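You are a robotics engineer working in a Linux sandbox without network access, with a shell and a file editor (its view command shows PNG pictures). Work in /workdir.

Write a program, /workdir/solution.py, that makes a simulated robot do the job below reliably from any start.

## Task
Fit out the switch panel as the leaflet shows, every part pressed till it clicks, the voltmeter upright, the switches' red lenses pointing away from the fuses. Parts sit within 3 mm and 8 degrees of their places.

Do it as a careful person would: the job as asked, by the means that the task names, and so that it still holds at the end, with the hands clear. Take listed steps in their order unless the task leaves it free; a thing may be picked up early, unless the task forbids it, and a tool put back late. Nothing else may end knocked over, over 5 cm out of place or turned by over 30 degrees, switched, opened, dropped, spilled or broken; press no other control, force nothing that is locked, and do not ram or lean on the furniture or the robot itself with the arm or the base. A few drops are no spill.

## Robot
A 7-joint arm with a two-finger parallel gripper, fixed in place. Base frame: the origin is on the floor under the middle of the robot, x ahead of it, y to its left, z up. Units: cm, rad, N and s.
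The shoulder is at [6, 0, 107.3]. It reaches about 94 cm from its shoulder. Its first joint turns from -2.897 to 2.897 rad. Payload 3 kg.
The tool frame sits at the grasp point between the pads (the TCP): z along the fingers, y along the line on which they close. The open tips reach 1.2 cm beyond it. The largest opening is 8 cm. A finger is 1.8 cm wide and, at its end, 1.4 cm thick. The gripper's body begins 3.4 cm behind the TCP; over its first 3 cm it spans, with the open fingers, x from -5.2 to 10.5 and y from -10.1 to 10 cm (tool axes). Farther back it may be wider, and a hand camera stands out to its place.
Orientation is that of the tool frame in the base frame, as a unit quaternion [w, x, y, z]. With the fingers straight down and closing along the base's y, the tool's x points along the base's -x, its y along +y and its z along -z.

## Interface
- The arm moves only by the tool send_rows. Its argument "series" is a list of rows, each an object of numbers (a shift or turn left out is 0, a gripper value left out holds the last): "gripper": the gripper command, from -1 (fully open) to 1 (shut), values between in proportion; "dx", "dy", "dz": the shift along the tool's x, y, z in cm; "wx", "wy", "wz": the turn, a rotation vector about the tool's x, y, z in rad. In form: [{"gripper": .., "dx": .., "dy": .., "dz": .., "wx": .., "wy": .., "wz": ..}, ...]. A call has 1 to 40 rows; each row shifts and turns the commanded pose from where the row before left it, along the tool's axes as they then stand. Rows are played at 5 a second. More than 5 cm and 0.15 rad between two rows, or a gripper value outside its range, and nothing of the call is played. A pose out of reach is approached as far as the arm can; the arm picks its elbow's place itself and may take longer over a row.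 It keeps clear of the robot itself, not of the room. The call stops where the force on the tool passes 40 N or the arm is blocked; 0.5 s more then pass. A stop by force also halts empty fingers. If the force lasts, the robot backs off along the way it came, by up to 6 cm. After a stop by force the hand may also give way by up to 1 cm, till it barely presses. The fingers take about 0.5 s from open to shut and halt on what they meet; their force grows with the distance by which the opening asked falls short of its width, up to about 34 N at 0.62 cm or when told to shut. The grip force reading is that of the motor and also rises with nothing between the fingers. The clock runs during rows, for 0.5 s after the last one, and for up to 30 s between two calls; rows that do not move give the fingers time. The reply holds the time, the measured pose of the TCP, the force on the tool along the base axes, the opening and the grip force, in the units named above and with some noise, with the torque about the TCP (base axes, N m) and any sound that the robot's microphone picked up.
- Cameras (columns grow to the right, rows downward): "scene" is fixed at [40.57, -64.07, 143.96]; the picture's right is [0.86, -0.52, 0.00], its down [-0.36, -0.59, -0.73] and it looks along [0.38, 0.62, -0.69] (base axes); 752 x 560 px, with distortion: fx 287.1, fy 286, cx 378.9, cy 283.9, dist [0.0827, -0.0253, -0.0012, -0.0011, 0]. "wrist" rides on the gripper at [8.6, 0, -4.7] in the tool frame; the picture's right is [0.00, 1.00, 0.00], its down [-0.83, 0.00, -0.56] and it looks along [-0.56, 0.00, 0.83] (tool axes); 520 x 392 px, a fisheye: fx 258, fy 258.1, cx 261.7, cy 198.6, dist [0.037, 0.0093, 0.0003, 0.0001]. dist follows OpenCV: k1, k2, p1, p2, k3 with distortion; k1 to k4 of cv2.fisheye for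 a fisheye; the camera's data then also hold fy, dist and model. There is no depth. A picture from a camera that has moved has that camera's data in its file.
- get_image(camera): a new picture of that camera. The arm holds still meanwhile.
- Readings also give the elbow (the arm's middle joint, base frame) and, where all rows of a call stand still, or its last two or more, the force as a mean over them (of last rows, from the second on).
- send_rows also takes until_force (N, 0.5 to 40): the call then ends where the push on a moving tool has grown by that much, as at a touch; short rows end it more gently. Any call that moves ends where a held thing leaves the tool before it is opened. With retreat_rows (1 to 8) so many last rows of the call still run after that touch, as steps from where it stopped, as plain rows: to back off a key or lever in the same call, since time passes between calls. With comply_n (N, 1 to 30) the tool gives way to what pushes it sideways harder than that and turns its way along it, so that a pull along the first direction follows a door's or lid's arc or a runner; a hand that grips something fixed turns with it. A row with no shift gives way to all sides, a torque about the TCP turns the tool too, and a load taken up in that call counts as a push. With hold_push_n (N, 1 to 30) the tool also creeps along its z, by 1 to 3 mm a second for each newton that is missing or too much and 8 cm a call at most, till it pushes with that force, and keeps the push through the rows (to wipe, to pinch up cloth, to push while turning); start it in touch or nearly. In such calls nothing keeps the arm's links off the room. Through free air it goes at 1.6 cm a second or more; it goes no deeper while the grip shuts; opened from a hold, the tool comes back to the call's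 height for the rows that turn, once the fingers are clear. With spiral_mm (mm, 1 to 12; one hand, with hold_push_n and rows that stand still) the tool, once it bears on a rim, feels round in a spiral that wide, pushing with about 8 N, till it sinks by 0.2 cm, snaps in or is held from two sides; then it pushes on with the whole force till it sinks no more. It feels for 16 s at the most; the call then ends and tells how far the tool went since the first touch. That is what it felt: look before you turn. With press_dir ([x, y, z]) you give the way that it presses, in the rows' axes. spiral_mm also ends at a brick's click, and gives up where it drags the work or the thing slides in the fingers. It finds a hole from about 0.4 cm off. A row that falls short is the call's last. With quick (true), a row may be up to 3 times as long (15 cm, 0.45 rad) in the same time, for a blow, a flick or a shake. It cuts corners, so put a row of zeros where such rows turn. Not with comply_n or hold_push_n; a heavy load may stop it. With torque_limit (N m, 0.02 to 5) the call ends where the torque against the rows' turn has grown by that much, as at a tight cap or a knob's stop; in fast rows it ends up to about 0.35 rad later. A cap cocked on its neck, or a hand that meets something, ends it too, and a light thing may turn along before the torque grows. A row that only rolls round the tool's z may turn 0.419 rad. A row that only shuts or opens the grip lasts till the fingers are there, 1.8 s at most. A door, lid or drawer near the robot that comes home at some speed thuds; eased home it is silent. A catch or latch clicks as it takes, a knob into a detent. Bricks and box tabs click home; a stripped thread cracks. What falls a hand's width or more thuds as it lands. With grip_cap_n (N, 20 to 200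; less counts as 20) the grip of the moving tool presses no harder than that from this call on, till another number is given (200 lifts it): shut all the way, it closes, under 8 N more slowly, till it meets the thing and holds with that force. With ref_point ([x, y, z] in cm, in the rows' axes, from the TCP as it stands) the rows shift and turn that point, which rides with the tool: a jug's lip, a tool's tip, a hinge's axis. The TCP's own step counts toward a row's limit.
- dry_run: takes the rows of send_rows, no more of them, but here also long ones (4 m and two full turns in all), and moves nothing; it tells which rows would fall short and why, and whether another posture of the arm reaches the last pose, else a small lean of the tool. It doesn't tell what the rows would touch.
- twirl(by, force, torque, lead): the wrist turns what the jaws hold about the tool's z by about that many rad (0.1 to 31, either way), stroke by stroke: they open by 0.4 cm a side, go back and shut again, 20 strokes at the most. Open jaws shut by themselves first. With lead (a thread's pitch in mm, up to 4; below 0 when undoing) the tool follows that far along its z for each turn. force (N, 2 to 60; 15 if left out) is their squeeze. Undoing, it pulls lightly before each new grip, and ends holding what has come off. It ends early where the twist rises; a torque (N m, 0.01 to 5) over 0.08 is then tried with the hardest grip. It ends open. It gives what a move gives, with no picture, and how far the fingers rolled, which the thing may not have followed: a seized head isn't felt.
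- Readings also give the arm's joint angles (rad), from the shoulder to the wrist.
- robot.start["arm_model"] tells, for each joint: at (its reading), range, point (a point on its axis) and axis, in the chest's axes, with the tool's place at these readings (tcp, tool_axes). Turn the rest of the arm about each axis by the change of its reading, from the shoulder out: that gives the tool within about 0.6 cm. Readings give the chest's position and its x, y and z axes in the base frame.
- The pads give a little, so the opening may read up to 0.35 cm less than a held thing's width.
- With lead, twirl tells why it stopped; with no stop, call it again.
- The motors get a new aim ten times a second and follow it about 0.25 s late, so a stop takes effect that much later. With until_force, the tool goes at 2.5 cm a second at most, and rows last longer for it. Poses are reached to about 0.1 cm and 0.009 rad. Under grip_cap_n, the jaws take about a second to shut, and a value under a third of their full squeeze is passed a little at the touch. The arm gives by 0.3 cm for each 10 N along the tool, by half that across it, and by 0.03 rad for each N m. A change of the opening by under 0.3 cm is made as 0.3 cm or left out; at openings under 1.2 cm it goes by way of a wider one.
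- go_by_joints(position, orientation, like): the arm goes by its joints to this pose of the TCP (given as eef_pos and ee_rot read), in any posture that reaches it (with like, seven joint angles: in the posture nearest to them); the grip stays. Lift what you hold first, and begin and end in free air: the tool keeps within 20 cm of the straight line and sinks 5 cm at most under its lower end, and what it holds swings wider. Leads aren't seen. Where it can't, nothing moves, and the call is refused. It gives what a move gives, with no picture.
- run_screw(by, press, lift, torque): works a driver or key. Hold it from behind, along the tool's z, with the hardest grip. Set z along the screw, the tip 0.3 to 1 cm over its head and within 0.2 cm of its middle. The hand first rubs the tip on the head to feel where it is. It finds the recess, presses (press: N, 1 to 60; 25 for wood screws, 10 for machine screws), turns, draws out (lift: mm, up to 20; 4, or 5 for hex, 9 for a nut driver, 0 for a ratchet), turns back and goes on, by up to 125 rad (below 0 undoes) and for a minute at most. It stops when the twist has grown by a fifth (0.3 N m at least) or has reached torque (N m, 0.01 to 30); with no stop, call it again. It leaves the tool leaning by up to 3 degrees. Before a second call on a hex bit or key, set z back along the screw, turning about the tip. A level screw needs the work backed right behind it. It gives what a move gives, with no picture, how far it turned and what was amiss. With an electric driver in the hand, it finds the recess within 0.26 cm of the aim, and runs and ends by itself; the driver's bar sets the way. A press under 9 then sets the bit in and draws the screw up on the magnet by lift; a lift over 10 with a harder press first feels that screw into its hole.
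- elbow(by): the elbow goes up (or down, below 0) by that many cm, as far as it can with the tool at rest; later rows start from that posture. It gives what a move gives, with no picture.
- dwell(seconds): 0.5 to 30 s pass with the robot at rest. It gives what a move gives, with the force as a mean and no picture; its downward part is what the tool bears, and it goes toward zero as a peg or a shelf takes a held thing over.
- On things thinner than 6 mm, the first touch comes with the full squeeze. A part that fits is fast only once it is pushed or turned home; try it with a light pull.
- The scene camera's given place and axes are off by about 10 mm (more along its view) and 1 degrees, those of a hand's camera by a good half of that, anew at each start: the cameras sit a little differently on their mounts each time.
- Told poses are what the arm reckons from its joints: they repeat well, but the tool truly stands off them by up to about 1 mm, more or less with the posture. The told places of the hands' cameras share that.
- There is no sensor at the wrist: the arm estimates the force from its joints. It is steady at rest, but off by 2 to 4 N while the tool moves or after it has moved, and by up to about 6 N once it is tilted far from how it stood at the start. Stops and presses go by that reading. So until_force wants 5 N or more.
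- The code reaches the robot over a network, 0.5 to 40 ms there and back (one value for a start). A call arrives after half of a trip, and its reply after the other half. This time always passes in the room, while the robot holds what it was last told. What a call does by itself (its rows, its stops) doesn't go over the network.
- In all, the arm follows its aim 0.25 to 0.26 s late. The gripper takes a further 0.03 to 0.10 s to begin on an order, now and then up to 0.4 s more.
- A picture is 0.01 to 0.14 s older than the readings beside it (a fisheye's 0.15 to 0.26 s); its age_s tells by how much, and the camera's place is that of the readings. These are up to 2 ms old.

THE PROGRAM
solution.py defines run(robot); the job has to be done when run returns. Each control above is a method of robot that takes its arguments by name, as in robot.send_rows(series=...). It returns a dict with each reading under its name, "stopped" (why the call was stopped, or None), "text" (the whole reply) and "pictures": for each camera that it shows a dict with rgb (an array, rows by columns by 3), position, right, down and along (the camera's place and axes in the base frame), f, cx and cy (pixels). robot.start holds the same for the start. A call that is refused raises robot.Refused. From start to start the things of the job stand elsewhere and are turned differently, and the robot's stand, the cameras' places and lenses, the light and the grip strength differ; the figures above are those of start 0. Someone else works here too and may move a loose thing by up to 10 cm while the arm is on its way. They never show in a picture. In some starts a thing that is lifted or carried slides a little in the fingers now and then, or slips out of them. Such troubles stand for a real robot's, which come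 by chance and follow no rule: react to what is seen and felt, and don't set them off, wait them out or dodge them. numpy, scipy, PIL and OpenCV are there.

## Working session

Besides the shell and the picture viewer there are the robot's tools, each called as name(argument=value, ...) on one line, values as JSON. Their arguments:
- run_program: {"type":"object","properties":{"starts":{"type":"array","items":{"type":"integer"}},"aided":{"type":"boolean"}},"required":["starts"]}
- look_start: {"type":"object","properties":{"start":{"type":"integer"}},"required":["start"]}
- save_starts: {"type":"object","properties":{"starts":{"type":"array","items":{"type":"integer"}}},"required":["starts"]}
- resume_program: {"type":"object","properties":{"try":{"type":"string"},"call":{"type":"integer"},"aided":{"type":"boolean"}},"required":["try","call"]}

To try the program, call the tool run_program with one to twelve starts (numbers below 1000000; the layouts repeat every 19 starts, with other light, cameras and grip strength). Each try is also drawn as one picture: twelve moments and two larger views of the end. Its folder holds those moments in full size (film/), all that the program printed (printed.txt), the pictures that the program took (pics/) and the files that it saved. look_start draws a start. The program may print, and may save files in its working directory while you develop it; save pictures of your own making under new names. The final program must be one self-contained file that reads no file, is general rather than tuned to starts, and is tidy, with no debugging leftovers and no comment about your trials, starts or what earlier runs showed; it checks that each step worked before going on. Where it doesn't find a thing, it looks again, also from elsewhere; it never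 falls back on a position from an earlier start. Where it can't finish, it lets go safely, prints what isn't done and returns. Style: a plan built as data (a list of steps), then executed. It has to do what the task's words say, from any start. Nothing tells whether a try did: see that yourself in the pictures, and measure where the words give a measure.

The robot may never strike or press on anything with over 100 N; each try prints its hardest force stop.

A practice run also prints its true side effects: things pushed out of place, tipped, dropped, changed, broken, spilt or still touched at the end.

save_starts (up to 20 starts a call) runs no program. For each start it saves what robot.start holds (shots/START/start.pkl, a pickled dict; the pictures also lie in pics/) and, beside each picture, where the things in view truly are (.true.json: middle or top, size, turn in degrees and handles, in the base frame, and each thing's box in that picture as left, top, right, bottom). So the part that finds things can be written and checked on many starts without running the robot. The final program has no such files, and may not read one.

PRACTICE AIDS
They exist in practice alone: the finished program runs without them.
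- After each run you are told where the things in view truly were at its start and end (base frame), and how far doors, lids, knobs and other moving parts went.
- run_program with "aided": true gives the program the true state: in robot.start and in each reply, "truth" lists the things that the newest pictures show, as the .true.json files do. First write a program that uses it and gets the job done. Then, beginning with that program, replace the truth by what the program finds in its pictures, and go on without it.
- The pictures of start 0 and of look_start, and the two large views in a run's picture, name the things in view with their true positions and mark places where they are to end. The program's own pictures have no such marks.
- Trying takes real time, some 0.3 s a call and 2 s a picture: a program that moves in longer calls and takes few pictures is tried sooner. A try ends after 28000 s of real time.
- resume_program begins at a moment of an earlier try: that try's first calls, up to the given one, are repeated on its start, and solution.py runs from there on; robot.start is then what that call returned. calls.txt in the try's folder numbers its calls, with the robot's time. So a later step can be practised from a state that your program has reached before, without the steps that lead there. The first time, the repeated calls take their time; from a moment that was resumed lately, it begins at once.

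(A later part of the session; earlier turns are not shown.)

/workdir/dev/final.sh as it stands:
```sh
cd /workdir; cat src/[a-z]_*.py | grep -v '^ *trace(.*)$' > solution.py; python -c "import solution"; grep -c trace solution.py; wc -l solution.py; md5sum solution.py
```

run_program(starts=[19001,19002,19003,19004])

```text
start 19001: the program ran to its end; ended at 706 s after 538 calls; force stops 0; side effects: none; picture: runs/052_start19001/film.png
truly, at the start (base frame, cm): battery voltmeter middle [29.6, 34.7, 75.4], turned 74.0 degrees; round charger middle [56.1, 48.0, 75.7], turned -14.0 degrees; yellow rocker switch middle [73.0, 19.9, 75.2], turned -106.0 degrees; green rocker switch middle [81.9, 21.4, 75.2], turned -144.0 degrees; white rocker switch middle [66.7, 3.2, 75.2], turned -65.0 degrees; orange blade fuse middle [49.0, 48.7, 74.3], turned -101.0 degrees; red blade fuse middle [43.3, 49.8, 74.3], turned -114.0 degrees; blue blade fuse middle [68.5, 37.7, 74.3], turned 144.0 degrees; clear fuse cover middle [56.2, 14.1, 75.2], turned -41.0 degrees; black dust cap middle [34.9, 46.1, 75.0], turned 25.0 degrees; switch panel fascia middle [56.6, 31.1, 78.2], turned -45.0 degrees; swivel spout middle [22.1, 46.8, 79.3], turned -45.0 degrees; red inlet valve middle [19.8, 52.3, 76.0], turned -45.0 degrees; black riser middle [26.9, 60.8, 76.6], turned -45.0 degrees
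truly, at the end (base frame, cm): battery voltmeter middle [53.9, 37.5, 77.7], turned -45.0 degrees; yellow rocker switch middle [57.7, 33.3, 77.9], turned -45.0 degrees; green rocker switch middle [60.5, 30.5, 77.9], turned -45.0 degrees; white rocker switch middle [63.3, 27.7, 77.9], turned -45.0 degrees; orange blade fuse middle [53.6, 29.2, 79.5], turned -44.0 degrees; red blade fuse middle [56.4, 26.4, 79.5], turned -46.0 degrees; blue blade fuse middle [59.3, 23.6, 79.5], turned -45.0 degrees; clear fuse cover middle [56.4, 26.4, 79.6], turned -45.0 degrees; black dust cap middle [50.3, 33.8, 79.4], turned 21.0 degrees; switch panel fascia middle [56.6, 31.1, 78.2], turned -45.0 degrees; leaflet middle [74.7, 52.9, 87.3], turned -38.0 degrees; swivel spout middle [22.1, 46.8, 79.3], turned -45.0 degrees; walnut wedge middle [83.6, 2.3, 75.1], turned 45.0 degrees; walnut wedge middle [89.9, 8.6, 75.1], turned 45.0 degrees
The panel is fitted out.
unfitted [] calls 538 cpu 61

start 19002: the program ran to its end; ended at 836 s after 633 calls; force stops 0; side effects: none; picture: runs/052_start19002/film.png
truly, at the start (base frame, cm): battery voltmeter middle [68.3, 25.1, 75.4], turned -53.0 degrees; round charger middle [85.2, 3.8, 75.7], turned 140.0 degrees; yellow rocker switch middle [72.3, -25.1, 75.2], turned 103.0 degrees; green rocker switch middle [54.1, -0.7, 75.2], turned -86.0 degrees; white rocker switch middle [56.2, -22.6, 75.2], turned 30.0 degrees; orange blade fuse middle [83.8, -5.1, 74.3], turned 149.0 degrees; red blade fuse middle [70.6, 13.1, 74.3], turned -59.0 degrees; blue blade fuse middle [84.1, -18.5, 74.3], turned -93.0 degrees; clear fuse cover middle [57.5, -16.0, 75.2], turned 3.0 degrees; black dust cap middle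 [80.2, 16.9, 75.0], turned -153.0 degrees; swivel spout middle [58.7, 32.5, 79.3], turned -90.0 degrees; red inlet valve middle [61.0, 38.0, 76.0], turned -90.0 degrees; yellow outlet valve middle [61.0, 43.0, 76.0], turned -90.0 degrees
truly, at the end (base frame, cm): battery voltmeter middle [74.8, 3.4, 77.7], turned -90.0 degrees; yellow rocker switch middle [74.4, -2.2, 77.9], turned -90.0 degrees; green rocker switch middle [74.4, -6.2, 77.9], turned -90.0 degrees; white rocker switch middle [74.4, -10.2, 77.9], turned -90.0 degrees; orange blade fuse middle [68.7, -2.1, 79.5], turned -92.0 degrees; red blade fuse middle [68.7, -6.1, 79.4], turned -90.0 degrees; blue blade fuse middle [68.7, -10.2, 79.4], turned -89.0 degrees; clear fuse cover middle [68.6, -6.2, 79.6], turned -90.0 degrees; black dust cap middle [69.6, 3.4, 79.4], turned -159.0 degrees; switch panel fascia middle [72.0, -3.0, 78.2], turned -90.0 degrees; leaflet middle [100.4, 1.1, 87.3], turned -93.0 degrees; swivel spout middle [58.7, 32.5, 79.3], turned -90.0 degrees; walnut wedge middle [70.7, -42.5, 75.1], turned 0.0 degrees; walnut wedge middle [79.7, -42.5, 75.1], turned 0.0 degrees
Setback: the fuse cover doesn't enter its seat.
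The panel is fitted out.
unfitted [] calls 633 cpu 60

start 19003: the program ran to its end; ended at 860 s after 615 calls; force stops 0; side effects: none; picture: runs/052_start19003/film.png
truly, at the start (base frame, cm): battery voltmeter middle [84.5, 13.4, 75.4], turned -137.0 degrees; round charger middle [89.5, 20.2, 75.7], turned 96.0 degrees; yellow rocker switch middle [59.9, -22.7, 75.2], turned -16.0 degrees; green rocker switch middle [77.6, -18.0, 75.2], turned -90.0 degrees; white rocker switch middle [72.3, -26.3, 75.2], turned -17.0 degrees; orange blade fuse middle [60.8, 20.1, 74.3], turned -39.0 degrees; red blade fuse middle [52.4, 13.8, 74.3], turned 70.0 degrees; blue blade fuse middle [83.0, -11.6, 74.3], turned -83.0 degrees; clear fuse cover middle [58.3, -10.2, 75.2], turned 107.0 degrees; black dust cap middle [69.9, 16.4, 75.0], turned 92.0 degrees; swivel spout middle [58.7, 32.5, 79.3], turned -90.0 degrees; red inlet valve middle [61.0, 38.0, 76.0], turned -90.0 degrees; yellow outlet valve middle [61.0, 43.0, 76.0], turned -90.0 degrees; black riser middle [72.0, 39.0, 76.6], turned -90.0 degrees; switch panel fascia middle [72.0, -3.0, 78.2], turned -90.0 degrees
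truly, at the end (base frame, cm): battery voltmeter middle [74.7, 3.4, 77.7], turned -90.0 degrees; yellow rocker switch middle [74.4, -2.2, 77.9], turned -90.0 degrees; green rocker switch middle [74.4, -6.2, 77.9], turned -90.0 degrees; white rocker switch middle [74.4, -10.2, 77.9], turned -90.0 degrees; orange blade fuse middle [68.6, -2.2, 79.4], turned -89.0 degrees; red blade fuse middle [68.6, -6.1, 79.5], turned -90.0 degrees; blue blade fuse middle [68.6, -10.2, 79.4], turned -91.0 degrees; clear fuse cover middle [68.6, -6.2, 79.6], turned 90.0 degrees; black dust cap middle [69.5, 3.4, 79.4], turned 90.0 degrees; switch panel fascia middle [72.0, -3.0, 78.2], turned -90.0 degrees; leaflet middle [101.5, -8.7, 87.3], turned -86.0 degrees; swivel spout middle [58.7, 32.5, 79.3], turned -90.0 degrees; walnut wedge middle [70.7, -42.5, 75.1], turned 0.0 degrees; walnut wedge middle [79.7, -42.5, 75.1], turned 0.0 degrees
The panel is fitted out.
unfitted [] calls 615 cpu 69

start 19004: the program ran to its end; ended at 933 s after 726 calls; force stops 0; side effects: none; picture: runs/052_start19004/film.png
truly, at the start (base frame, cm): battery voltmeter middle [30.4, 72.7, 75.4], turned -41.0 degrees; round charger middle [8.1, 68.6, 75.7], turned 113.0 degrees; yellow rocker switch middle [43.7, 37.4, 75.2], turned -92.0 degrees; green rocker switch middle [26.1, 38.5, 75.2], turned 122.0 degrees; white rocker switch middle [39.3, 62.1, 75.3], turned 78.0 degrees; orange blade fuse middle [35.2, 31.0, 74.3], turned 43.0 degrees; red blade fuse middle [24.3, 43.7, 74.3], turned 152.0 degrees; blue blade fuse middle [19.1, 69.3, 74.3], turned -144.0 degrees; clear fuse cover middle [50.7, 60.3, 75.2], turned 42.0 degrees; black dust cap middle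 [14.7, 47.1, 75.0], turned -172.0 degrees; switch panel fascia middle [31.8, 55.9, 78.2], turned -45.0 degrees
truly, at the end (base frame, cm): battery voltmeter middle [29.2, 62.3, 77.7], turned -45.0 degrees; yellow rocker switch middle [32.9, 58.2, 77.9], turned -45.0 degrees; green rocker switch middle [35.8, 55.3, 77.9], turned -45.0 degrees; white rocker switch middle [38.6, 52.5, 77.9], turned -45.0 degrees; orange blade fuse middle [28.8, 54.1, 79.4], turned -47.0 degrees; red blade fuse middle [31.7, 51.2, 79.5], turned -45.0 degrees; blue blade fuse middle [34.6, 48.4, 79.4], turned 135.0 degrees; clear fuse cover middle [31.7, 51.2, 79.6], turned -45.0 degrees; black dust cap middle [25.5, 58.6, 79.4], turned -175.0 degrees; switch panel fascia middle [31.8, 55.9, 78.2], turned -45.0 degrees; leaflet middle [40.7, 85.2, 87.3], turned -44.0 degrees; swivel spout middle [-2.7, 71.6, 79.3], turned -45.0 degrees; walnut wedge middle [58.8, 27.0, 75.1], turned 45.0 degrees; walnut wedge middle [65.2, 33.4, 75.1], turned 45.0 degrees
Setback: the arm was stopped on its way (stopped in row 4: the held thing left the tool; the commanded pose is now the measured one).
Setback: the blue fuse doesn't enter its seat.
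Setback: the fingers closed to 0.0 cm on the blue fuse.
Setback: the fuse cover doesn't enter its seat.
The panel is fitted out.
unfitted [] calls 726 cpu 81
```

```bash
cd /workdir; sh dev/final.sh; cp solution.py dev/final_v2.py; python /tmp/c.py; sed -n 1,380p solution.py
```

```text
0
1688 solution.py
186f2ceb480f523989df1510dcecabe6  solution.py
unused def run
undefined set()
0 34 130
[]
"""Fit out the switch panel as its leaflet shows.

Lengths are in cm, angles in rad, forces in N; a pose is a 4 x 4 matrix. Once the panel is found, all
work is done in the bench frame: its origin lies on the bench top under the middle of the fascia, x runs
to the right along the panel, y away from its front edge and z up.
"""
import functools
import itertools
import math
from dataclasses import dataclass, replace

import cv2
import numpy as np
from scipy.ndimage import gaussian_filter1d
from scipy.optimize import least_squares
from scipy.spatial.transform import Rotation

DEG = math.pi / 180
X, Y, Z = np.eye(3)


# ---------------------------------------------------------------- poses

def spin(axis, angle):
    """Rotation matrices about a coordinate axis (0, 1 or 2), for one angle or an array of them."""
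    angle = np.asarray(angle, float)
    i, j = (axis + 1) % 3, (axis + 2) % 3
    out = np.zeros(angle.shape + (3, 3))
    out[..., axis, axis] = 1
    out[..., i, i] = out[..., j, j] = np.cos(angle)
    out[..., j, i] = np.sin(angle)
    out[..., i, j] = -np.sin(angle)
    return out


def pose(position=(0, 0, 0), rotation=None):
    out = np.eye(4)
    out[:3, 3] = position
    if rotation is not None:
        out[:3, :3] = rotation
    return out


def flat_pose(x, y, z=0.0, yaw=0.0):
    return pose((x, y, z), spin(2, yaw))


def small_pose(six):
    return pose(six[:3], cv2.Rodrigues(np.array(six[3:6], float))[0])


def inverse(a):
    return pose(-a[:3, :3].T @ a[:3, 3], a[:3, :3].T)


def carry(a, points):
    return np.asarray(points, float) @ a[:3, :3].T + a[:3, 3]


def shifted(a, by):
    return pose(by) @ a


def turned_about(a, point, rotation):
    return pose(point, rotation) @ pose(-np.asarray(point)) @ a


def turn_between(a, b):
    """The rotation vector from pose a to pose b, in the axes of a."""
    return Rotation.from_matrix(a[:3, :3].T @ b[:3, :3]).as_rotvec()


def norm(v):
    return np.linalg.norm(v, axis=-1)


def unit(v):
    return v / (norm(v)[..., None] + 1e-12)


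def heading(v):
    return math.atan2(v[1], v[0])


def wrap(angle, period=2 * math.pi):
    return (angle + period / 2) % period - period / 2


def tool_axes(yaw, lean=0.0, roll=0.0):
    """Fingers down and closing across the heading yaw, leaning toward it; the camera trails behind."""
    return spin(2, yaw) @ spin(0, roll) @ spin(1, math.pi - lean)


def attitude(tool):
    """The yaw, lean and roll of a tool pose."""
    yaw, roll = heading(tool[:3, 1]) - math.pi / 2, math.asin(tool[2, 1])
    ahead, _, up = tool[:3, 2] @ spin(2, yaw) @ spin(0, roll)
    return yaw, math.atan2(ahead, -up), roll


# ---------------------------------------------------------------- shapes

# How each paint looks against the bench top around it: the logarithms of its brightness and of its red and
# blue over its green, then how much each of them varies.
LOOKS = {
    "bench": (-0.05, 0.00, 0.00, 0.22, 0.035, 0.035),
    "hand": (0.00, 0.00, 0.00, 1.00, 0.200, 0.200),
    "wood": (0.25, 0.27, -0.37, 0.35, 0.080, 0.170),
    "navy": (-0.95, 0.04, 0.33, 0.35, 0.130, 0.180),
    "grey": (0.08, 0.09, 0.00, 0.28, 0.040, 0.035),
    "black": (-1.30, 0.15, -0.05, 0.40, 0.130, 0.150),
    "white": (0.52, 0.14, -0.05, 0.25, 0.045, 0.040),
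    "yellow": (0.33, 0.32, -1.85, 0.28, 0.070, 0.450),
    "green": (-0.22, -1.22, -0.73, 0.27, 0.320, 0.160),
    "orange": (0.12, 0.59, -1.45, 0.22, 0.070, 0.350),
    "red": (-0.43, 1.45, -0.25, 0.25, 0.450, 0.200),
    "blue": (-0.33, -0.87, 0.60, 0.22, 0.270, 0.090),
    "metal": (0.00, 0.10, -0.06, 0.30, 0.080, 0.080),
    "display": (0.33, 0.01, -0.18, 0.20, 0.040, 0.040),
    "port": (-0.45, -0.15, 0.27, 0.40, 0.220, 0.180),
    "clear": (0.00, 0.04, 0.00, 0.17, 0.040, 0.030),
}
MEAN_LOOK, LOOK_SPREAD = np.hsplit(np.float32(list(LOOKS.values())), 2)
PAINT = {name: number for number, name in enumerate(LOOKS)}


def prism(outline, low, high, paint, axis=2):
    """A convex outline drawn out along a coordinate axis: (one ring of corners, the other, paint)."""
    rings = [np.roll(np.c_[outline, np.full(len(outline), end)], axis + 1, axis=1) for end in (low, high)]
    return rings[0], rings[1], paint


def box(width, depth, low, high, paint, x=0.0, y=0.0):
    corners = np.array([(-1, -1), (1, -1), (1, 1), (-1, 1)]) * (width / 2, depth / 2) + (x, y)
    return prism(corners, low, high, paint)


def drum(diameter, low, high, paint, x=0.0, y=0.0):
    angles = np.arange(24) * math.pi / 12
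    return prism(np.c_[np.cos(angles), np.sin(angles)] * diameter / 2 + (x, y), low, high, paint)


def moved(solid, by):
    return carry(by, solid[0]), carry(by, solid[1]), solid[2]


class Shape:
    """A union of painted convex prisms, with points along their edges for matching to a picture."""

    def __init__(self, *solids, spacing=0.3):
        self.solids = solids
        self.paints = np.array([PAINT[paint] for _, _, paint in solids])
        self.corners = np.concatenate([np.r_[low, high] for low, high, _ in solids])
        self.low, self.high = self.corners.min(0), self.corners.max(0)
        self.middle = (self.low + self.high) / 2
        self.radius = norm(self.corners - self.middle).max()
        normals, offsets, points, tangents = [], [], [], []
        for low, high, _ in solids:
            along = unit(high[0] - low[0])
            faces = np.r_[unit(np.cross(np.roll(low, -1, 0) - low, along)), [along, along]]
            anchors = np.r_[low, [low[0], high[0]]]
            faces *= np.sign(((anchors - np.r_[low, high].mean(0)) * faces).sum(1))[:, None]
            normals.append(faces)
            offsets.append((faces * anchors).sum(1))
            ends = [(high, np.roll(high, -1, 0))]
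            if norm(high[0] - low[0]) > 0.05:
                ends += [(low, np.roll(low, -1, 0)), (low, high)]
            for a, b in (edge for pair in ends for edge in zip(*pair)):
                count = max(1, int(norm(b - a) / spacing) - 1)
                points.append(a + np.outer(np.arange(1, count + 1) / (count + 1), b - a))
                tangents.append(np.tile(unit(b - a), (count, 1)))
        bounds = np.cumsum([0, *map(len, normals)])
        self.faces = list(map(slice, bounds, bounds[1:]))
        self.normals, self.offsets = np.float32(np.concatenate(normals)), np.float32(np.concatenate(offsets))
        self.points, self.tangents = np.concatenate(points), np.concatenate(tangents)

    def cast(self, eye, rays):
        """Depth and paint of what each ray meets first; the depth is infinite where it meets nothing."""
        slope = self.normals @ np.float32(rays.T)
        slope[slope == 0] = 1e-9
        depth = np.float32(self.offsets - self.normals @ eye)[:, None] / slope
        front, back = np.where(slope < 0, depth, -np.inf), np.where(slope > 0, depth, np.inf)
        enter = np.array([front[faces].max(0) for faces in self.faces])
        leave = np.array([back[faces].min(0) for faces in self.faces])
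        enter[(enter > leave) | (enter < 0)] = np.inf
        return enter.min(0), self.paints[enter.argmin(0)]

    def gap(self, points):
        """How far each point lies outside the shape at least; negative inside."""
        outside = self.normals @ np.float32(points.T) - self.offsets[:, None]
        return np.min([outside[faces].max(0) for faces in self.faces], 0).astype(float)


def first_hit(things, eye, rays):
    """Depth and paint of what each ray meets first among (shape, pose) pairs, else of the bench."""
    size, rays = rays.shape[:-1], rays.reshape(-1, 3)
    depth, paint = np.full(len(rays), np.inf), np.full(len(rays), PAINT["bench"])
    for shape, at in things:
        near = np.flatnonzero(norm(np.cross(rays, carry(at, shape.middle) - eye)) < shape.radius)
        if len(near):
            hit, colour = shape.cast(carry(inverse(at), eye), rays[near] @ at[:3, :3])
            first = hit < depth[near]
            depth[near[first]], paint[near[first]] = hit[first], colour[first]
    return depth.reshape(size), paint.reshape(size)


# ---------------------------------------------------------------- the kit

BENCH_HEIGHT, BENCH_FRONT, BENCH_SEAM = 74.0, -21.8, 33.4
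FASCIA = (21.0, 11.5)
FASCIA_TOP, BLOCK_TOP = 4.3, 5.1
BLOCK = (3.2, -3.4, 11.2, 2.2)
COLUMNS = (-0.8, 3.2, 7.2)
METER_HOLE, CHARGER_HOLE, ROCKER_ROW = (-6.4, 2.7), (-6.4, -2.5), 2.4

CRADLE = Shape(box(23.5, 14.0, 0, 4.05, "wood"), box(26.8, 15.0, 0, 0.3, "wood"),
               box(*FASCIA, 4.05, FASCIA_TOP - 0.002, "wood"))
FACE = Shape(box(FASCIA[0] + 0.08, FASCIA[1] + 0.08, FASCIA_TOP - 0.002, FASCIA_TOP - 0.001, "navy"),
             box(4.58, 2.7, FASCIA_TOP - 0.001, FASCIA_TOP, "wood", *METER_HOLE),
             drum(2.92, FASCIA_TOP - 0.001, FASCIA_TOP, "wood", *CHARGER_HOLE),
             *(box(2.19, 3.8, FASCIA_TOP - 0.001, FASCIA_TOP, "wood", x, ROCKER_ROW) for x in COLUMNS),
             box(*BLOCK[2:], FASCIA_TOP, BLOCK_TOP, "grey", *BLOCK[:2]), spacing=0.45)
LEAFLET = Shape(prism([(0, 0), (15, 26.5), (19.5, 0)], -21, 21, "white", axis=0), spacing=2.0)
RACK = Shape(box(14.0, 3.1, 0, 1.2, "wood", -8.6, -13.5))

# Space that the hand keeps out of: the neighbouring work places, the extraction pipe and the wall.
KEEP_OUT = (box(16, 4.8, 0, 3.2, "hand", -41, -11), box(2.4, 6.6, 0, 10.2, "hand", -35.5, -13.3),
            drum(3.8, 0, 5.3, "hand", -42), box(16, 18, 0, 6, "hand", -54, 2),
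            prism([(12, 0), (27, 26.5), (32, 0)], -82, -39, "hand", axis=0),
            box(6, 15, 0, 2.5, "hand", 41.5, 3), box(20, 21, 0, 10.5, "hand", 53, 3), box(20, 24, 0, 27, "hand", 62, 27),
            drum(13, 20, 70, "hand", 32.3, 33), box(16.5, 17, 27, 32.5, "hand", 32.3, 33), box(9, 6, 28, 31, "hand", 32.3, 23),
            box(80, 2, 0, 40, "hand", 0, 41))


@dataclass(eq=False)
class Grip:
    """Two opposite faces of a part that the pads can take."""
    across: np.ndarray
    width: float
    centre: np.ndarray      # where the tool's centre is best put
    flaw: float = 0.0
    rough: bool = False     # the part may turn as the fingers close


def round_grips(width, height, flaw=0.0):
    return [Grip(spin(2, angle * DEG) @ X, width, height * Z, flaw) for angle in range(0, 180, 15)]


@dataclass(eq=False)
class Part:
    """A part of the kit. Its frame has the origin under its middle, and z up when it is fitted."""
    name: str
    shape: Shape
    marks: tuple            # the paints that tell it from the other parts
    seat: np.ndarray        # its pose in the panel
    entry: float            # how far above its seat it meets the rim that guides it
    grips: list
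    press: tuple            # to press it home: the fingers' opening, the hand's heading, the fingertips' height
    rests: tuple            # the ways it can lie, as (axis, degrees) from upright; the usual ones first
    usual: int = 1
    symmetry: int = 1       # how many turns about z look and fit alike
    slant: float = 0.0      # how far the hand may lean while it fits the part
    short: float = 0.0      # how far above its seat the hand has to let go of it
    pose: np.ndarray = None
    clicked: bool = False
    jammed: bool = False

    def touching(self, rotation, x, y, floor=0.0):
        """Its pose when it touches a floor, turned that way and with its middle over x, y."""
        middle, lowest = rotation @ self.shape.middle, (self.shape.corners @ rotation[2]).min()
        return pose((x - middle[0], y - middle[1], floor - lowest), rotation)

    def resting(self, rest, x=0.0, y=0.0, yaw=0.0, floor=0.0):
        return self.touching(spin(2, yaw) @ spin(rest[0], rest[1] * DEG), x, y, floor)

    def alike(self, at):
        return [at @ flat_pose(0, 0, 0, 2 * math.pi * turn / self.symmetry) for turn in range(self.symmetry)]

    def lowest(self, at):
        return carry(at, self.shape.corners)[:, 2].min()

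    def highest(self, at):
        return carry(at, self.shape.corners)[:, 2].max()

    def rolled(self, angle):
        """Its pose if it lies where it is, but rolled about its x axis."""
        return self.touching(self.pose[:3, :3] @ spin(0, angle), *self.middle[:2], self.lowest(self.pose))

    def faint(self, floor):
        """Whether it shows only as an outline there, as a clear part does on the pale bench."""
        return self.clear and floor < FASCIA_TOP / 2

    @property
    def clear(self):
        return "clear" in self.marks

    @property
    def middle(self):
        return carry(self.pose, self.shape.middle)

    @property
    def stands_in_seat(self):
        return any(norm((at - self.seat)[:2, 3]) < 0.6 and at[2, 3] < self.seat[2, 3] + self.entry - 0.2
                   and norm(turn_between(at, self.seat)) < 0.35 for at in self.alike(self.pose))


UPRIGHT, UPSIDE_DOWN = (0, 0), (0, 180)


def voltmeter():
    shape = Shape(box(4.48, 2.58, 0, 2.0, "black"), box(4.88, 2.96, 2.0, 2.78, "black"),
                  box(4.0, 1.9, 2.78, 2.79, "display", y=0.21), box(0.28, 0.28, 2.78, 2.79, "red", 1.82, -1.1))
    return Part("voltmeter", shape, ("display",), flat_pose(*METER_HOLE, FASCIA_TOP - 2.0), entry=2.0,
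                grips=[Grip(X, 4.88, 2.4 * Z), Grip(Y, 2.96, 2.4 * Z, 0.3), Grip(Z, 2.78, 1.4 * Z, 0.5)],
                press=(4.0, 90 * DEG, 2.78), rests=(UPRIGHT, (0, 82.4), (0, -82.4), (1, 83), (1, -83), UPSIDE_DOWN))


def charger():
    shape = Shape(drum(2.86, 0, 2.45, "grey"), drum(3.68, 2.45, 3.41, "grey"),
                  *(box(1.38, 0.62, 3.41, 3.42, "port", y=y) for y in (-0.5, 0.5)))
    return Part("charger", shape, ("port", "grey"), flat_pose(*CHARGER_HOLE, FASCIA_TOP - 2.5), entry=2.5,
                grips=round_grips(3.68, 2.9) + [Grip(Z, 3.41, 1.7 * Z, 0.5)], press=(1.6, 90 * DEG, 3.41),
                rests=(UPRIGHT, (0, 79.8), (1, 79.8), UPSIDE_DOWN), symmetry=2)


def rocker(colour, column):
    shape = Shape(box(2.08, 3.68, 0.04, 2.45, "black"), box(2.36, 4.34, 2.45, 3.22, colour),
                  prism([(-1.78, 3.22), (1.78, 3.22), (1.78, 3.75), (-1.78, 3.48)], -0.9, 0.9, colour, axis=0),
                  prism([(0, 3.22), (1.78, 3.22), (1.78, 3.98), (0, 3.59)], -0.9, 0.9, colour, axis=0),
                  prism([(0.95, 3.7), (1.55, 3.7), (1.55, 3.96), (0.95, 3.83)], -0.55, 0.55, "red", axis=0))
    return Part(f"{colour} switch", shape, (colour,), flat_pose(COLUMNS[column], ROCKER_ROW, FASCIA_TOP - 2.4), entry=2.4,
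                grips=[Grip(Y, 4.34, 2.7 * Z), Grip(X, 2.36, 2.7 * Z, 1.0), Grip(Z, 3.7, 1.9 * Z, 1.0)],
                press=(3.8, 0, 3.22), rests=((1, 85.1), (1, -85.1), UPRIGHT, (0, 80.3), (0, -80.3), (0, 171)), usual=3)


def fuse(colour, column):
    shape = Shape(box(1.8, 0.46, 0.66, 1.7, colour), box(1.88, 0.54, 1.7, 1.92, colour),
                  *(box(0.53, 0.07, 0, 0.66, "metal", x) for x in (-0.46, 0.46)), spacing=0.2)
    return Part(f"{colour} fuse", shape, (colour,), flat_pose(COLUMNS[column], BLOCK[1], BLOCK_TOP - 0.68), entry=0.68,
                grips=[Grip(X, 1.82, 1.85 * Z), Grip(Y, 0.5, 1.3 * Z), Grip(Z, 1.92, 0.96 * Z, 0.7, rough=True)],
                press=(2.2, 0, 1.0), rests=((0, 87.3), (1, 87.3), UPSIDE_DOWN), symmetry=2, slant=43 * DEG, short=0.4)


def dust_cap():
    shape = Shape(drum(4.42, 0, 1.1, "black"), drum(2.1, 1.1, 2.1, "black"))
    return Part("dust cap", shape, ("black",), flat_pose(*CHARGER_HOLE, FASCIA_TOP + 0.08), entry=0.85,
                grips=round_grips(2.1, 2.55) + round_grips(4.42, 0.55, 1.0), press=(0.0, 90 * DEG, 2.1),
                rests=(UPRIGHT, (0, 90), UPSIDE_DOWN, (0, 143.5)), symmetry=24)


def cover():
    grips = [Grip(Y, 2.72, 2.3 * Z), *(Grip(Y, 2.72, x * X + 1.5 * Z, 1.0) for x in (-4.8, 4.8)),
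             *(Grip(Z, 2.48, np.array([x, y, 1.24]), 1.0) for x in (-5.1, 5.1) for y in (-0.5, 0.5))]
    return Part("fuse cover", Shape(box(11.7, 2.72, 0, 2.48, "clear")), ("clear",), flat_pose(*BLOCK[:2], FASCIA_TOP),
                entry=0.8, grips=grips, press=(0.0, 90 * DEG, 2.48), rests=(UPRIGHT, (1, 90), (1, -90)), symmetry=2)


# ---------------------------------------------------------------- the hand

FINGERTIP = 1.2


@functools.cache
def finger_shape(opening):
    outlines = ([(0, 1.2), (1.4, 1.2), (1.4, -0.6), (0, -0.6)], [(0.2, -0.6), (1.4, -0.6), (3.0, -3.4), (0.2, -3.4)])
    return Shape(*(prism((np.array(outline) + (opening / 2, 0)) * (side, 1), -half, half, "hand", axis=0)
                   for outline, half in zip(outlines, (0.9, 1.05)) for side in (-1, 1)), spacing=0.6)


HAND_BODY = Shape(prism([(-3.4, -2), (-3.4, 2), (-6, 3.2), (-10, 3.2), (-10, -3.2), (-6, -3.2)], -10.2, 10.2, "hand", 1),
                  prism([(-4.5, -5.2), (-4.5, 0), (-10, 0), (-10, -5.2)], -4, 4, "hand", 1),
                  prism([(-4.5, 7), (-4.5, 8.9), (-6, 10.5), (-9, 10.5), (-12, 3), (-7, 3)], -2.2, 2.2, "hand", 1),
                  drum(10.5, -30, -10, "hand"), spacing=1.5)


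# ---------------------------------------------------------------- pictures

def look_of(rgb):
    """Logarithms of the brightness and of red and blue over green."""
    red, green, blue = np.moveaxis(np.log(np.maximum(rgb, 0) + 10), -1, 0)
```

View /workdir/runs/052_start19004/film.png

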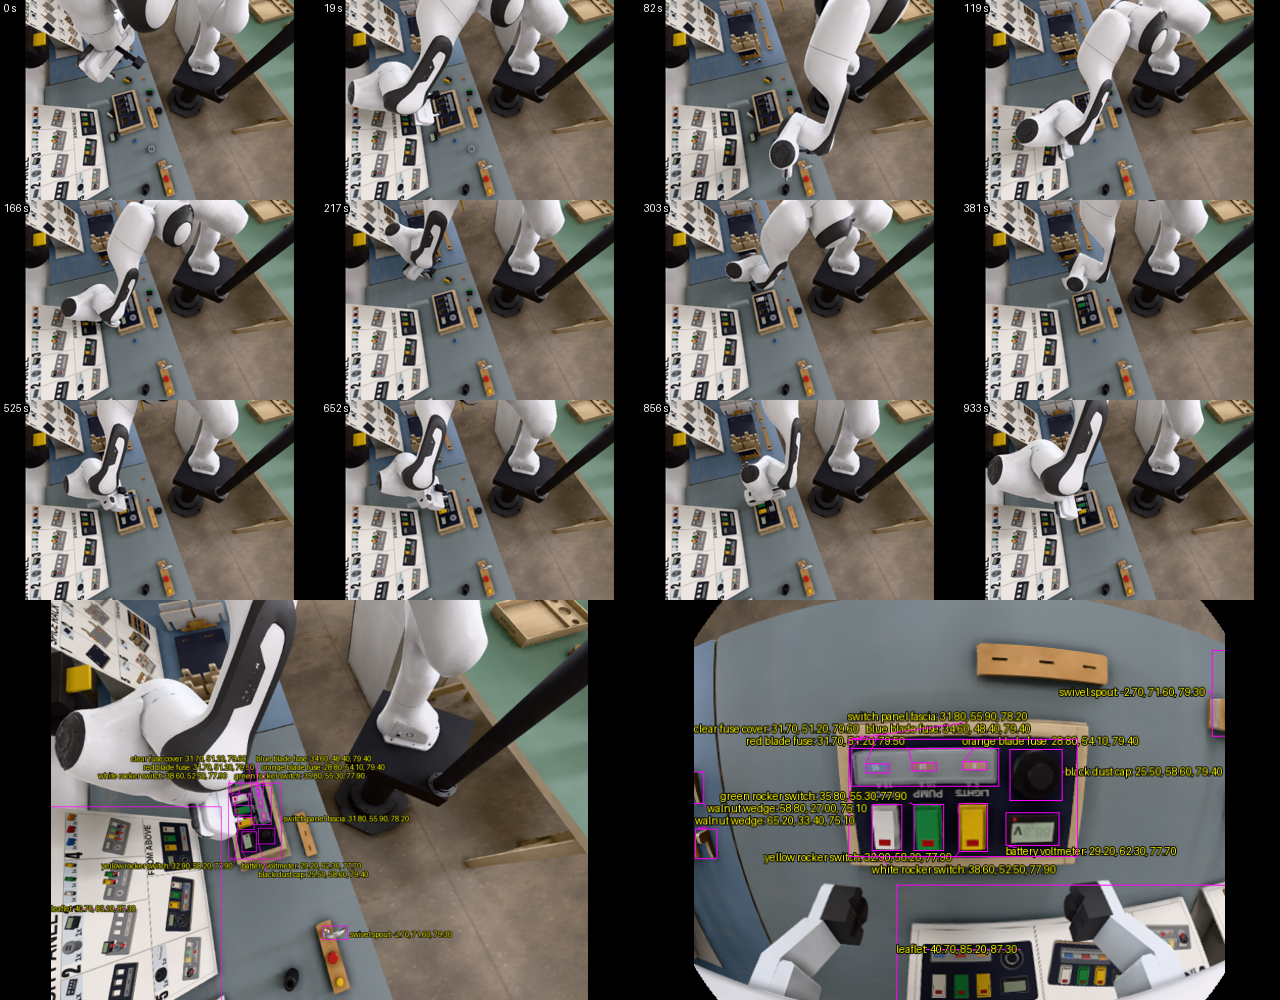

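run_program(starts=[20000,20001,20002,20003,20004,20005,20006,20007,20008])

```text
start 20000: the program ran to its end; ended at 1041 s after 789 calls; force stops 1, the hardest at 40 N; side effects: none; picture: runs/053_start20000/film.png
truly, at the start (base frame, cm): battery voltmeter middle [34.5, 60.2, 75.4], turned -23.0 degrees; round charger middle [28.2, 67.6, 75.7], turned 106.0 degrees; yellow rocker switch middle [41.6, 19.9, 75.2], turned -109.0 degrees; green rocker switch middle [58.1, 45.7, 75.2], turned 133.0 degrees; white rocker switch middle [58.0, 26.0, 75.2], turned -128.0 degrees; orange blade fuse middle [55.5, 17.5, 74.3], turned -170.0 degrees; red blade fuse middle [25.8, 35.5, 74.3], turned 77.0 degrees; blue blade fuse middle [38.4, 67.7, 74.3], turned 148.0 degrees; clear fuse cover middle [44.7, 24.8, 75.2], turned -39.0 degrees; black dust cap middle [30.8, 30.6, 75.0], turned 2.0 degrees; switch panel fascia middle [46.0, 41.7, 78.2], turned -45.0 degrees; leaflet middle [58.8, 66.9, 87.3], turned -48.0 degrees
truly, at the end (base frame, cm): battery voltmeter middle [43.3, 48.2, 77.7], turned -45.0 degrees; yellow rocker switch middle [47.1, 44.0, 77.9], turned -45.0 degrees; green rocker switch middle [49.9, 41.2, 77.9], turned -45.0 degrees; white rocker switch middle [52.8, 38.4, 77.9], turned -45.0 degrees; orange blade fuse middle [43.0, 39.9, 79.4], turned -45.0 degrees; red blade fuse middle [45.9, 37.1, 79.5], turned -45.0 degrees; blue blade fuse middle [48.7, 34.3, 79.4], turned 135.0 degrees; clear fuse cover middle [45.8, 37.1, 79.6], turned -45.0 degrees; black dust cap middle [39.7, 44.5, 79.4], turned 2.0 degrees; switch panel fascia middle [46.0, 41.7, 78.2], turned -45.0 degrees; leaflet middle [58.8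, 66.9, 87.3], turned -48.0 degrees; swivel spout middle [11.5, 57.4, 79.3], turned -45.0 degrees; walnut wedge middle [73.0, 12.9, 75.1], turned 45.0 degrees; walnut wedge middle [79.3, 19.2, 75.1], turned 45.0 degrees
Setback: the blue fuse doesn't click.
Setback: the arm was stopped on its way (stopped in row 5: the held thing left the tool; the commanded pose is now the measured one).
The panel is fitted out.

start 20001: the program ran to its end; ended at 887 s after 662 calls; force stops 0; side effects: none; picture: runs/053_start20001/film.png
truly, at the start (base frame, cm): battery voltmeter middle [41.4, 26.6, 75.4], turned -57.0 degrees; round charger middle [30.0, 41.7, 75.7], turned -177.0 degrees; yellow rocker switch middle [71.7, 23.2, 75.2], turned 107.0 degrees; green rocker switch middle [53.6, 26.3, 75.2], turned -98.0 degrees; white rocker switch middle [80.9, 33.6, 75.2], turned 137.0 degrees; orange blade fuse middle [37.0, 46.2, 74.3], turned -112.0 degrees; red blade fuse middle [36.0, 33.1, 74.3], turned -82.0 degrees; blue blade fuse middle [68.7, 41.8, 74.3], turned -81.0 degrees; clear fuse cover middle [58.9, 14.8, 75.2], turned -70.0 degrees; black dust cap middle [30.3, 58.6, 75.0], turned -64.0 degrees
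truly, at the end (base frame, cm): battery voltmeter middle [53.9, 44.6, 77.7], turned -45.0 degrees; yellow rocker switch middle [57.6, 40.4, 77.9], turned -45.0 degrees; green rocker switch middle [60.5, 37.6, 77.9], turned -45.0 degrees; white rocker switch middle [63.3, 34.8, 77.9], turned -45.0 degrees; orange blade fuse middle [53.6, 36.3, 79.4], turned -46.0 degrees; red blade fuse middle [56.4, 33.5, 79.5], turned -45.0 degrees; blue blade fuse middle [59.2, 30.7, 79.4], turned -45.0 degrees; clear fuse cover middle [56.4, 33.5, 79.6], turned 135.0 degrees; black dust cap middle [50.2, 40.9, 79.4], turned -79.0 degrees; switch panel fascia middle [56.5, 38.2, 78.2], turned -45.0 degrees; leaflet middle [63.8, 65.1, 87.3], turned -47.0 degrees; swivel spout middle [22.1, 53.9, 79.3], turned -45.0 degrees; walnut wedge middle [83.6, 9.4, 75.1], turned 45.0 degrees; walnut wedge middle [89.9, 15.7, 75.1], turned 45.0 degrees
The panel is fitted out.

start 20002: the program ran to its end; ended at 699 s after 530 calls; force stops 0; side effects: none; picture: runs/053_start20002/film.png
truly, at the start (base frame, cm): battery voltmeter middle [2.2, 57.6, 75.4], turned 12.0 degrees; round charger middle [-7.6, 58.5, 75.7], turned -8.0 degrees; yellow rocker switch middle [49.6, 58.4, 75.2], turned 100.0 degrees; green rocker switch middle [41.9, 53.8, 75.2], turned -24.0 degrees; white rocker switch middle [40.8, 46.4, 75.2], turned -4.0 degrees; orange blade fuse middle [33.3, 43.7, 74.3], turned 134.0 degrees; red blade fuse middle [11.8, 42.4, 74.3], turned 128.0 degrees; blue blade fuse middle [16.0, 72.8, 74.3], turned 95.0 degrees; clear fuse cover middle [25.8, 72.6, 75.2], turned 15.0 degrees; black dust cap middle [1.3, 49.1, 75.0], turned -151.0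 degrees; switch panel fascia middle [23.0, 62.0, 78.2], turned 0.0 degrees
truly, at the end (base frame, cm): battery voltmeter middle [16.6, 64.7, 77.7], turned 0.0 degrees; yellow rocker switch middle [22.2, 64.4, 77.9], turned 1.0 degrees; green rocker switch middle [26.2, 64.4, 77.9], turned 0.0 degrees; white rocker switch middle [30.2, 64.4, 77.9], turned 0.0 degrees; orange blade fuse middle [22.1, 58.6, 79.5], turned 0.0 degrees; red blade fuse middle [26.2, 58.6, 79.5], turned 0.0 degrees; blue blade fuse middle [30.2, 58.6, 79.4], turned 0.0 degrees; clear fuse cover middle [26.2, 58.6, 79.6], turned 0.0 degrees; black dust cap middle [16.6, 59.5, 79.4], turned -151.0 degrees; switch panel fascia middle [23.0, 62.0, 78.2], turned 0.0 degrees; leaflet middle [13.3, 90.0, 87.3], turned 3.0 degrees; swivel spout middle [-12.5, 48.7, 79.3], turned 0.0 degrees; walnut wedge middle [62.5, 60.7, 75.1], turned 90.0 degrees; walnut wedge middle [62.5, 69.7, 75.1], turned 90.0 degrees
The panel is fitted out.

start 20003: the program ran to its end; ended at 727 s after 530 calls; force stops 0; side effects: none; picture: runs/053_start20003/film.png
truly, at the start (base frame, cm): battery voltmeter middle [82.7, 9.0, 75.4], turned 34.0 degrees; round charger middle [65.9, 12.7, 75.7], turned 36.0 degrees; yellow rocker switch middle [84.7, -29.2, 75.2], turned 27.0 degrees; green rocker switch middle [53.4, -11.4, 75.2], turned -153.0 degrees; white rocker switch middle [61.0, -35.5, 75.2], turned -148.0 degrees; orange blade fuse middle [71.4, -34.8, 74.3], turned 55.0 degrees; red blade fuse middle [82.4, -22.4, 74.3], turned 131.0 degrees; blue blade fuse middle [53.7, 2.6, 74.3], turned 149.0 degrees; clear fuse cover middle [61.0, -18.0, 75.2], turned -87.0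 degrees; black dust cap middle [57.0, 12.4, 75.0], turned -106.0 degrees; switch panel fascia middle [72.0, -8.0, 78.2], turned -90.0 degrees; swivel spout middle [58.7, 27.5, 79.3], turned -90.0 degrees
truly, at the end (base frame, cm): battery voltmeter middle [74.7, -1.6, 77.7], turned -90.0 degrees; yellow rocker switch middle [74.4, -7.2, 77.9], turned -90.0 degrees; green rocker switch middle [74.4, -11.2, 77.9], turned -90.0 degrees; white rocker switch middle [74.4, -15.2, 77.9], turned -90.0 degrees; orange blade fuse middle [68.7, -7.2, 79.5], turned -90.0 degrees; red blade fuse middle [68.7, -11.2, 79.4], turned -90.0 degrees; blue blade fuse middle [68.6, -15.2, 79.4], turned -90.0 degrees; clear fuse cover middle [68.6, -11.2, 79.6], turned -90.0 degrees; black dust cap middle [69.5, -1.6, 79.4], turned -107.0 degrees; switch panel fascia middle [72.0, -8.0, 78.2], turned -90.0 degrees; leaflet middle [102.2, -5.5, 87.3], turned -93.0 degrees; swivel spout middle [58.7, 27.5, 79.3], turned -90.0 degrees; walnut wedge middle [70.7, -47.5, 75.1], turned 0.0 degrees; walnut wedge middle [79.7, -47.5, 75.1], turned 0.0 degrees
The panel is fitted out.

start 20004: the program ran to its end; ended at 819 s after 584 calls; force stops 0; side effects: none; picture: runs/053_start20004/film.png
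truly, at the start (base frame, cm): battery voltmeter middle [29.0, 45.3, 75.4], turned -59.0 degrees; round charger middle [34.1, 64.8, 75.7], turned -126.0 degrees; yellow rocker switch middle [54.0, 20.5, 75.2], turned 6.0 degrees; green rocker switch middle [60.1, 34.1, 75.2], turned -166.0 degrees; white rocker switch middle [71.9, 53.2, 75.2], turned -13.0 degrees; orange blade fuse middle [19.1, 50.4, 74.3], turned 124.0 degrees; red blade fuse middle [32.9, 28.7, 74.3], turned 56.0 degrees; blue blade fuse middle [26.6, 56.3, 74.3], turned 32.0 degrees; clear fuse cover middle [41.2, 29.9, 75.2], turned 134.0 degrees; black dust cap middle [22.7, 72.1, 75.0], turned -92.0 degrees; walnut wedge middle [69.4, 16.4, 75.1], turned 45.0 degrees; black divider middle [76.7, 15.2, 77.6], turned 45.0 degrees
truly, at the end (base frame, cm): battery voltmeter middle [39.8, 51.6, 77.7], turned -45.0 degrees; yellow rocker switch middle [43.5, 47.5, 77.9], turned -45.0 degrees; green rocker switch middle [46.4, 44.6, 77.9], turned -45.0 degrees; white rocker switch middle [49.2, 41.8, 77.9], turned -45.0 degrees; orange blade fuse middle [39.4, 43.4, 79.5], turned -45.0 degrees; red blade fuse middle [42.2, 40.6, 79.4], turned -45.0 degrees; blue blade fuse middle [45.0, 37.8, 79.5], turned -45.0 degrees; clear fuse cover middle [42.3, 40.5, 79.6], turned 135.0 degrees; black dust cap middle [36.1, 48.0, 79.4], turned -89.0 degrees; switch panel fascia middle [42.4, 45.2, 78.2], turned -45.0 degrees; leaflet middle [52.2, 72.1, 87.3], turned -50.0 degrees; swivel spout middle [7.9, 61.0, 79.3], turned -45.0 degrees; walnut wedge middle [69.4, 16.4, 75.1], turned 45.0 degrees; walnut wedge middle [75.8, 22.8, 75.1], turned 45.0 degrees
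The panel is fitted out.

start 20005: the program ran to its end; ended at 702 s after 537 calls; force stops 0; side effects: none; picture: runs/053_start20005/film.png
truly, at the start (base frame, cm): battery voltmeter middle [28.8, 56.3, 75.4], turned 1.0 degrees; round charger middle [36.4, 25.2, 75.7], turned 73.0 degrees; yellow rocker switch middle [69.2, 35.7, 75.2], turned -128.0 degrees; green rocker switch middle [76.5, 28.1, 75.2], turned 47.0 degrees; white rocker switch middle [49.5, 15.4, 75.2], turned -26.0 degrees; orange blade fuse middle [20.4, 46.4, 74.3], turned 111.0 degrees; red blade fuse middle [43.9, 21.2, 74.3], turned -43.0 degrees; blue blade fuse middle [45.3, 26.0, 74.3], turned 74.0 degrees; clear fuse cover middle [64.7, 16.5, 75.2], turned -97.0 degrees; black dust cap middle [27.4, 44.1, 75.0], turned 92.0 degrees; swivel spout middle [15.0, 53.9, 79.3], turned -45.0 degrees; switch panel fascia middle [49.5, 38.2, 78.2], turned -45.0 degrees; red inlet valve middle [12.7, 59.4, 76.0], turned -45.0 degrees; black riser middle [19.8, 67.9, 76.6], turned -45.0 degrees; yellow outlet valve middle [9.2, 62.9, 76.0], turned -45.0 degrees
truly, at the end (base frame, cm): battery voltmeter middle [46.9, 44.6, 77.7], turned -45.0 degrees; yellow rocker switch middle [50.7, 40.5, 77.9], turned -45.0 degrees; green rocker switch middle [53.5, 37.6, 77.9], turned -45.0 degrees; white rocker switch middle [56.3, 34.8, 77.9], turned -45.0 degrees; orange blade fuse middle [46.6, 36.4, 79.4], turned -45.0 degrees; red blade fuse middle [49.4, 33.5, 79.5], turned -45.0 degrees; blue blade fuse middle [52.3, 30.7, 79.4], turned -46.0 degrees; clear fuse cover middle [49.4, 33.5, 79.6], turned 135.0 degrees; black dust cap middle [43.3, 41.0,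 79.4], turned 91.0 degrees; switch panel fascia middle [49.6, 38.2, 78.2], turned -45.0 degrees; leaflet middle [68.7, 57.6, 87.3], turned -42.0 degrees; swivel spout middle [15.0, 53.9, 79.3], turned -45.0 degrees; walnut wedge middle [76.5, 9.3, 75.1], turned 45.0 degrees; walnut wedge middle [82.9, 15.7, 75.1], turned 45.0 degrees
The panel is fitted out.

start 20006: the program ran to its end; ended at 1019 s after 748 calls; force stops 1, the hardest at 40 N; side effects: none; picture: runs/053_start20006/film.png
truly, at the start (base frame, cm): battery voltmeter middle [37.7, 59.6, 75.4], turned 41.0 degrees; round charger middle [61.8, 50.8, 75.7], turned -73.0 degrees; yellow rocker switch middle [48.1, 27.1, 75.2], turned -9.0 degrees; green rocker switch middle [61.6, 16.7, 75.2], turned 63.0 degrees; white rocker switch middle [56.6, 21.5, 75.2], turned 150.0 degrees; orange blade fuse middle [71.7, 42.7, 74.3], turned -143.0 degrees; red blade fuse middle [52.6, 62.2, 74.3], turned -72.0 degrees; blue blade fuse middle [27.3, 41.3, 74.3], turned -73.0 degrees; clear fuse cover middle [66.8, 29.7, 75.2], turned 41.0 degrees; black dust cap middle [36.7, 31.0, 75.0], turned 122.0 degrees; swivel spout middle [18.5, 57.4, 79.3], turned -45.0 degrees; red inlet valve middle [16.2, 62.9, 76.0], turned -45.0 degrees; yellow outlet valve middle [12.7, 66.5, 76.0], turned -45.0 degrees; black riser middle [23.3, 71.4, 76.6], turned -45.0 degrees
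truly, at the end (base frame, cm): battery voltmeter middle [50.4, 48.2, 77.7], turned -45.0 degrees; yellow rocker switch middle [54.1, 44.0, 77.9], turned -45.0 degrees; green rocker switch middle [56.9, 41.2, 77.9], turned -45.0 degrees; white rocker switch middle [59.8, 38.4, 77.9], turned -45.0 degrees; orange blade fuse middle [50.0, 40.0, 79.4], turned -45.0 degrees; red blade fuse middle [52.8, 37.1, 79.5], turned -46.0 degrees; blue blade fuse middle [55.7, 34.3, 79.4], turned -45.0 degrees; clear fuse cover middle [52.8, 37.1, 79.6], turned -45.0 degrees; black dust cap middle [46.7, 44.5, 79.4], turned 122.0 degrees; switch panel fascia middle [53.0, 41.8, 78.2], turned -45.0 degrees; leaflet middle [72.0, 61.5, 87.3], turned -43.0 degrees; swivel spout middle [18.5, 57.4, 79.3], turned -45.0 degrees; walnut wedge middle [80.0, 12.9, 75.1], turned 45.0 degrees; walnut wedge middle [86.4, 19.3, 75.1], turned 45.0 degrees
Setback: the orange fuse doesn't enter its seat.
Setback: the fuse cover doesn't enter its seat.
The panel is fitted out.

start 20007: the program ran to its end; ended at 910 s after 680 calls; force stops 0; side effects: none; picture: runs/053_start20007/film.png
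truly, at the start (base frame, cm): battery voltmeter middle [59.3, 11.9, 75.4], turned 42.0 degrees; round charger middle [82.1, -19.3, 75.7], turned 61.0 degrees; yellow rocker switch middle [55.4, -27.6, 75.2], turned 167.0 degrees; green rocker switch middle [73.7, -24.6, 75.2], turned -94.0 degrees; white rocker switch middle [73.5, -35.3, 75.2], turned -147.0 degrees; orange blade fuse middle [86.4, -27.3, 74.3], turned -141.0 degrees; red blade fuse middle [68.2, 16.6, 74.3], turned 170.0 degrees; blue blade fuse middle [68.2, -25.1, 74.3], turned 25.0 degrees; clear fuse cover middle [57.2, -14.4, 75.2], turned -46.0 degrees; black dust cap middle [84.1, -9.1, 75.0], turned 6.0 degrees; swivel spout middle [58.7, 27.5, 79.3], turned -90.0 degrees; switch panel fascia middle [72.0, -8.0, 78.2], turned -90.0 degrees
truly, at the end (base frame, cm): battery voltmeter middle [74.7, -1.6, 77.7], turned -90.0 degrees; yellow rocker switch middle [74.4, -7.2, 77.9], turned -90.0 degrees; green rocker switch middle [74.4, -11.2, 77.9], turned -90.0 degrees; white rocker switch middle [74.4, -15.2, 77.9], turned -90.0 degrees; orange blade fuse middle [68.7, -7.3, 79.8], turned -91.0 degrees; red blade fuse middle [68.6, -11.2, 79.4], turned -90.0 degrees; blue blade fuse middle [71.2, -13.9, 78.6], turned 144.0 degrees; clear fuse cover middle [68.7, -11.2, 79.8], turned -90.0 degrees; black dust cap middle [69.5, -1.6, 79.4], turned 7.0 degrees; switch panel fascia middle [72.0, -8.0, 78.2], turned -90.0 degrees; leaflet middle [101.5, -12.9, 87.3], turned -92.0 degrees; swivel spout middle [58.7, 27.5, 79.3], turned -90.0 degrees; walnut wedge middle [70.7, -47.5, 75.1], turned 0.0 degrees; walnut wedge middle [79.7, -47.5, 75.1], turned 0.0 degrees
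Setback: the fuse cover doesn't enter its seat.
The panel is fitted out.

start 20008: the program ran to its end; ended at 779 s after 566 calls; force stops 0; side effects: none; picture: runs/053_start20008/film.png
truly, at the start (base frame, cm): battery voltmeter middle [29.6, 34.7, 75.4], turned 74.0 degrees; round charger middle [56.1, 48.0, 75.7], turned -14.0 degrees; yellow rocker switch middle [73.0, 19.9, 75.2], turned -106.0 degrees; green rocker switch middle [81.9, 21.4, 75.2], turned -144.0 degrees; white rocker switch middle [66.7, 3.2, 75.2], turned -65.0 degrees; orange blade fuse middle [49.0, 48.7, 74.3], turned -101.0 degrees; red blade fuse middle [43.3, 49.8, 74.3], turned -114.0 degrees; blue blade fuse middle [68.5, 37.7, 74.3], turned 144.0 degrees; clear fuse cover middle [56.2, 14.1, 75.2], turned -41.0 degrees; black dust cap middle [34.9, 46.1, 75.0], turned 25.0 degrees
truly, at the end (base frame, cm): battery voltmeter middle [54.0, 37.5, 77.7], turned -45.0 degrees; yellow rocker switch middle [57.8, 33.4, 77.9], turned -45.0 degrees; green rocker switch middle [60.6, 30.5, 77.9], turned -45.0 degrees; white rocker switch middle [63.4, 27.7, 77.9], turned -45.0 degrees; orange blade fuse middle [53.6, 29.3, 79.4], turned -44.0 degrees; red blade fuse middle [56.5, 26.4, 79.4], turned -45.0 degrees; blue blade fuse middle [59.3, 23.6, 79.4], turned -45.0 degrees; clear fuse cover middle [56.5, 26.4, 79.6], turned -45.0 degrees; black dust cap middle [50.3, 33.9, 79.4], turned 25.0 degrees; switch panel fascia middle [56.6, 31.1, 78.2], turned -45.0 degrees; leaflet middle [74.7, 52.9, 87.3], turned -38.0 degrees; swivel spout middle [22.1, 46.8, 79.3], turned -45.0 degrees; walnut wedge middle [83.6, 2.3, 75.1], turned 45.0 degrees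; walnut wedge middle [89.9, 8.6, 75.1], turned 45.0 degrees
The panel is fitted out.
```

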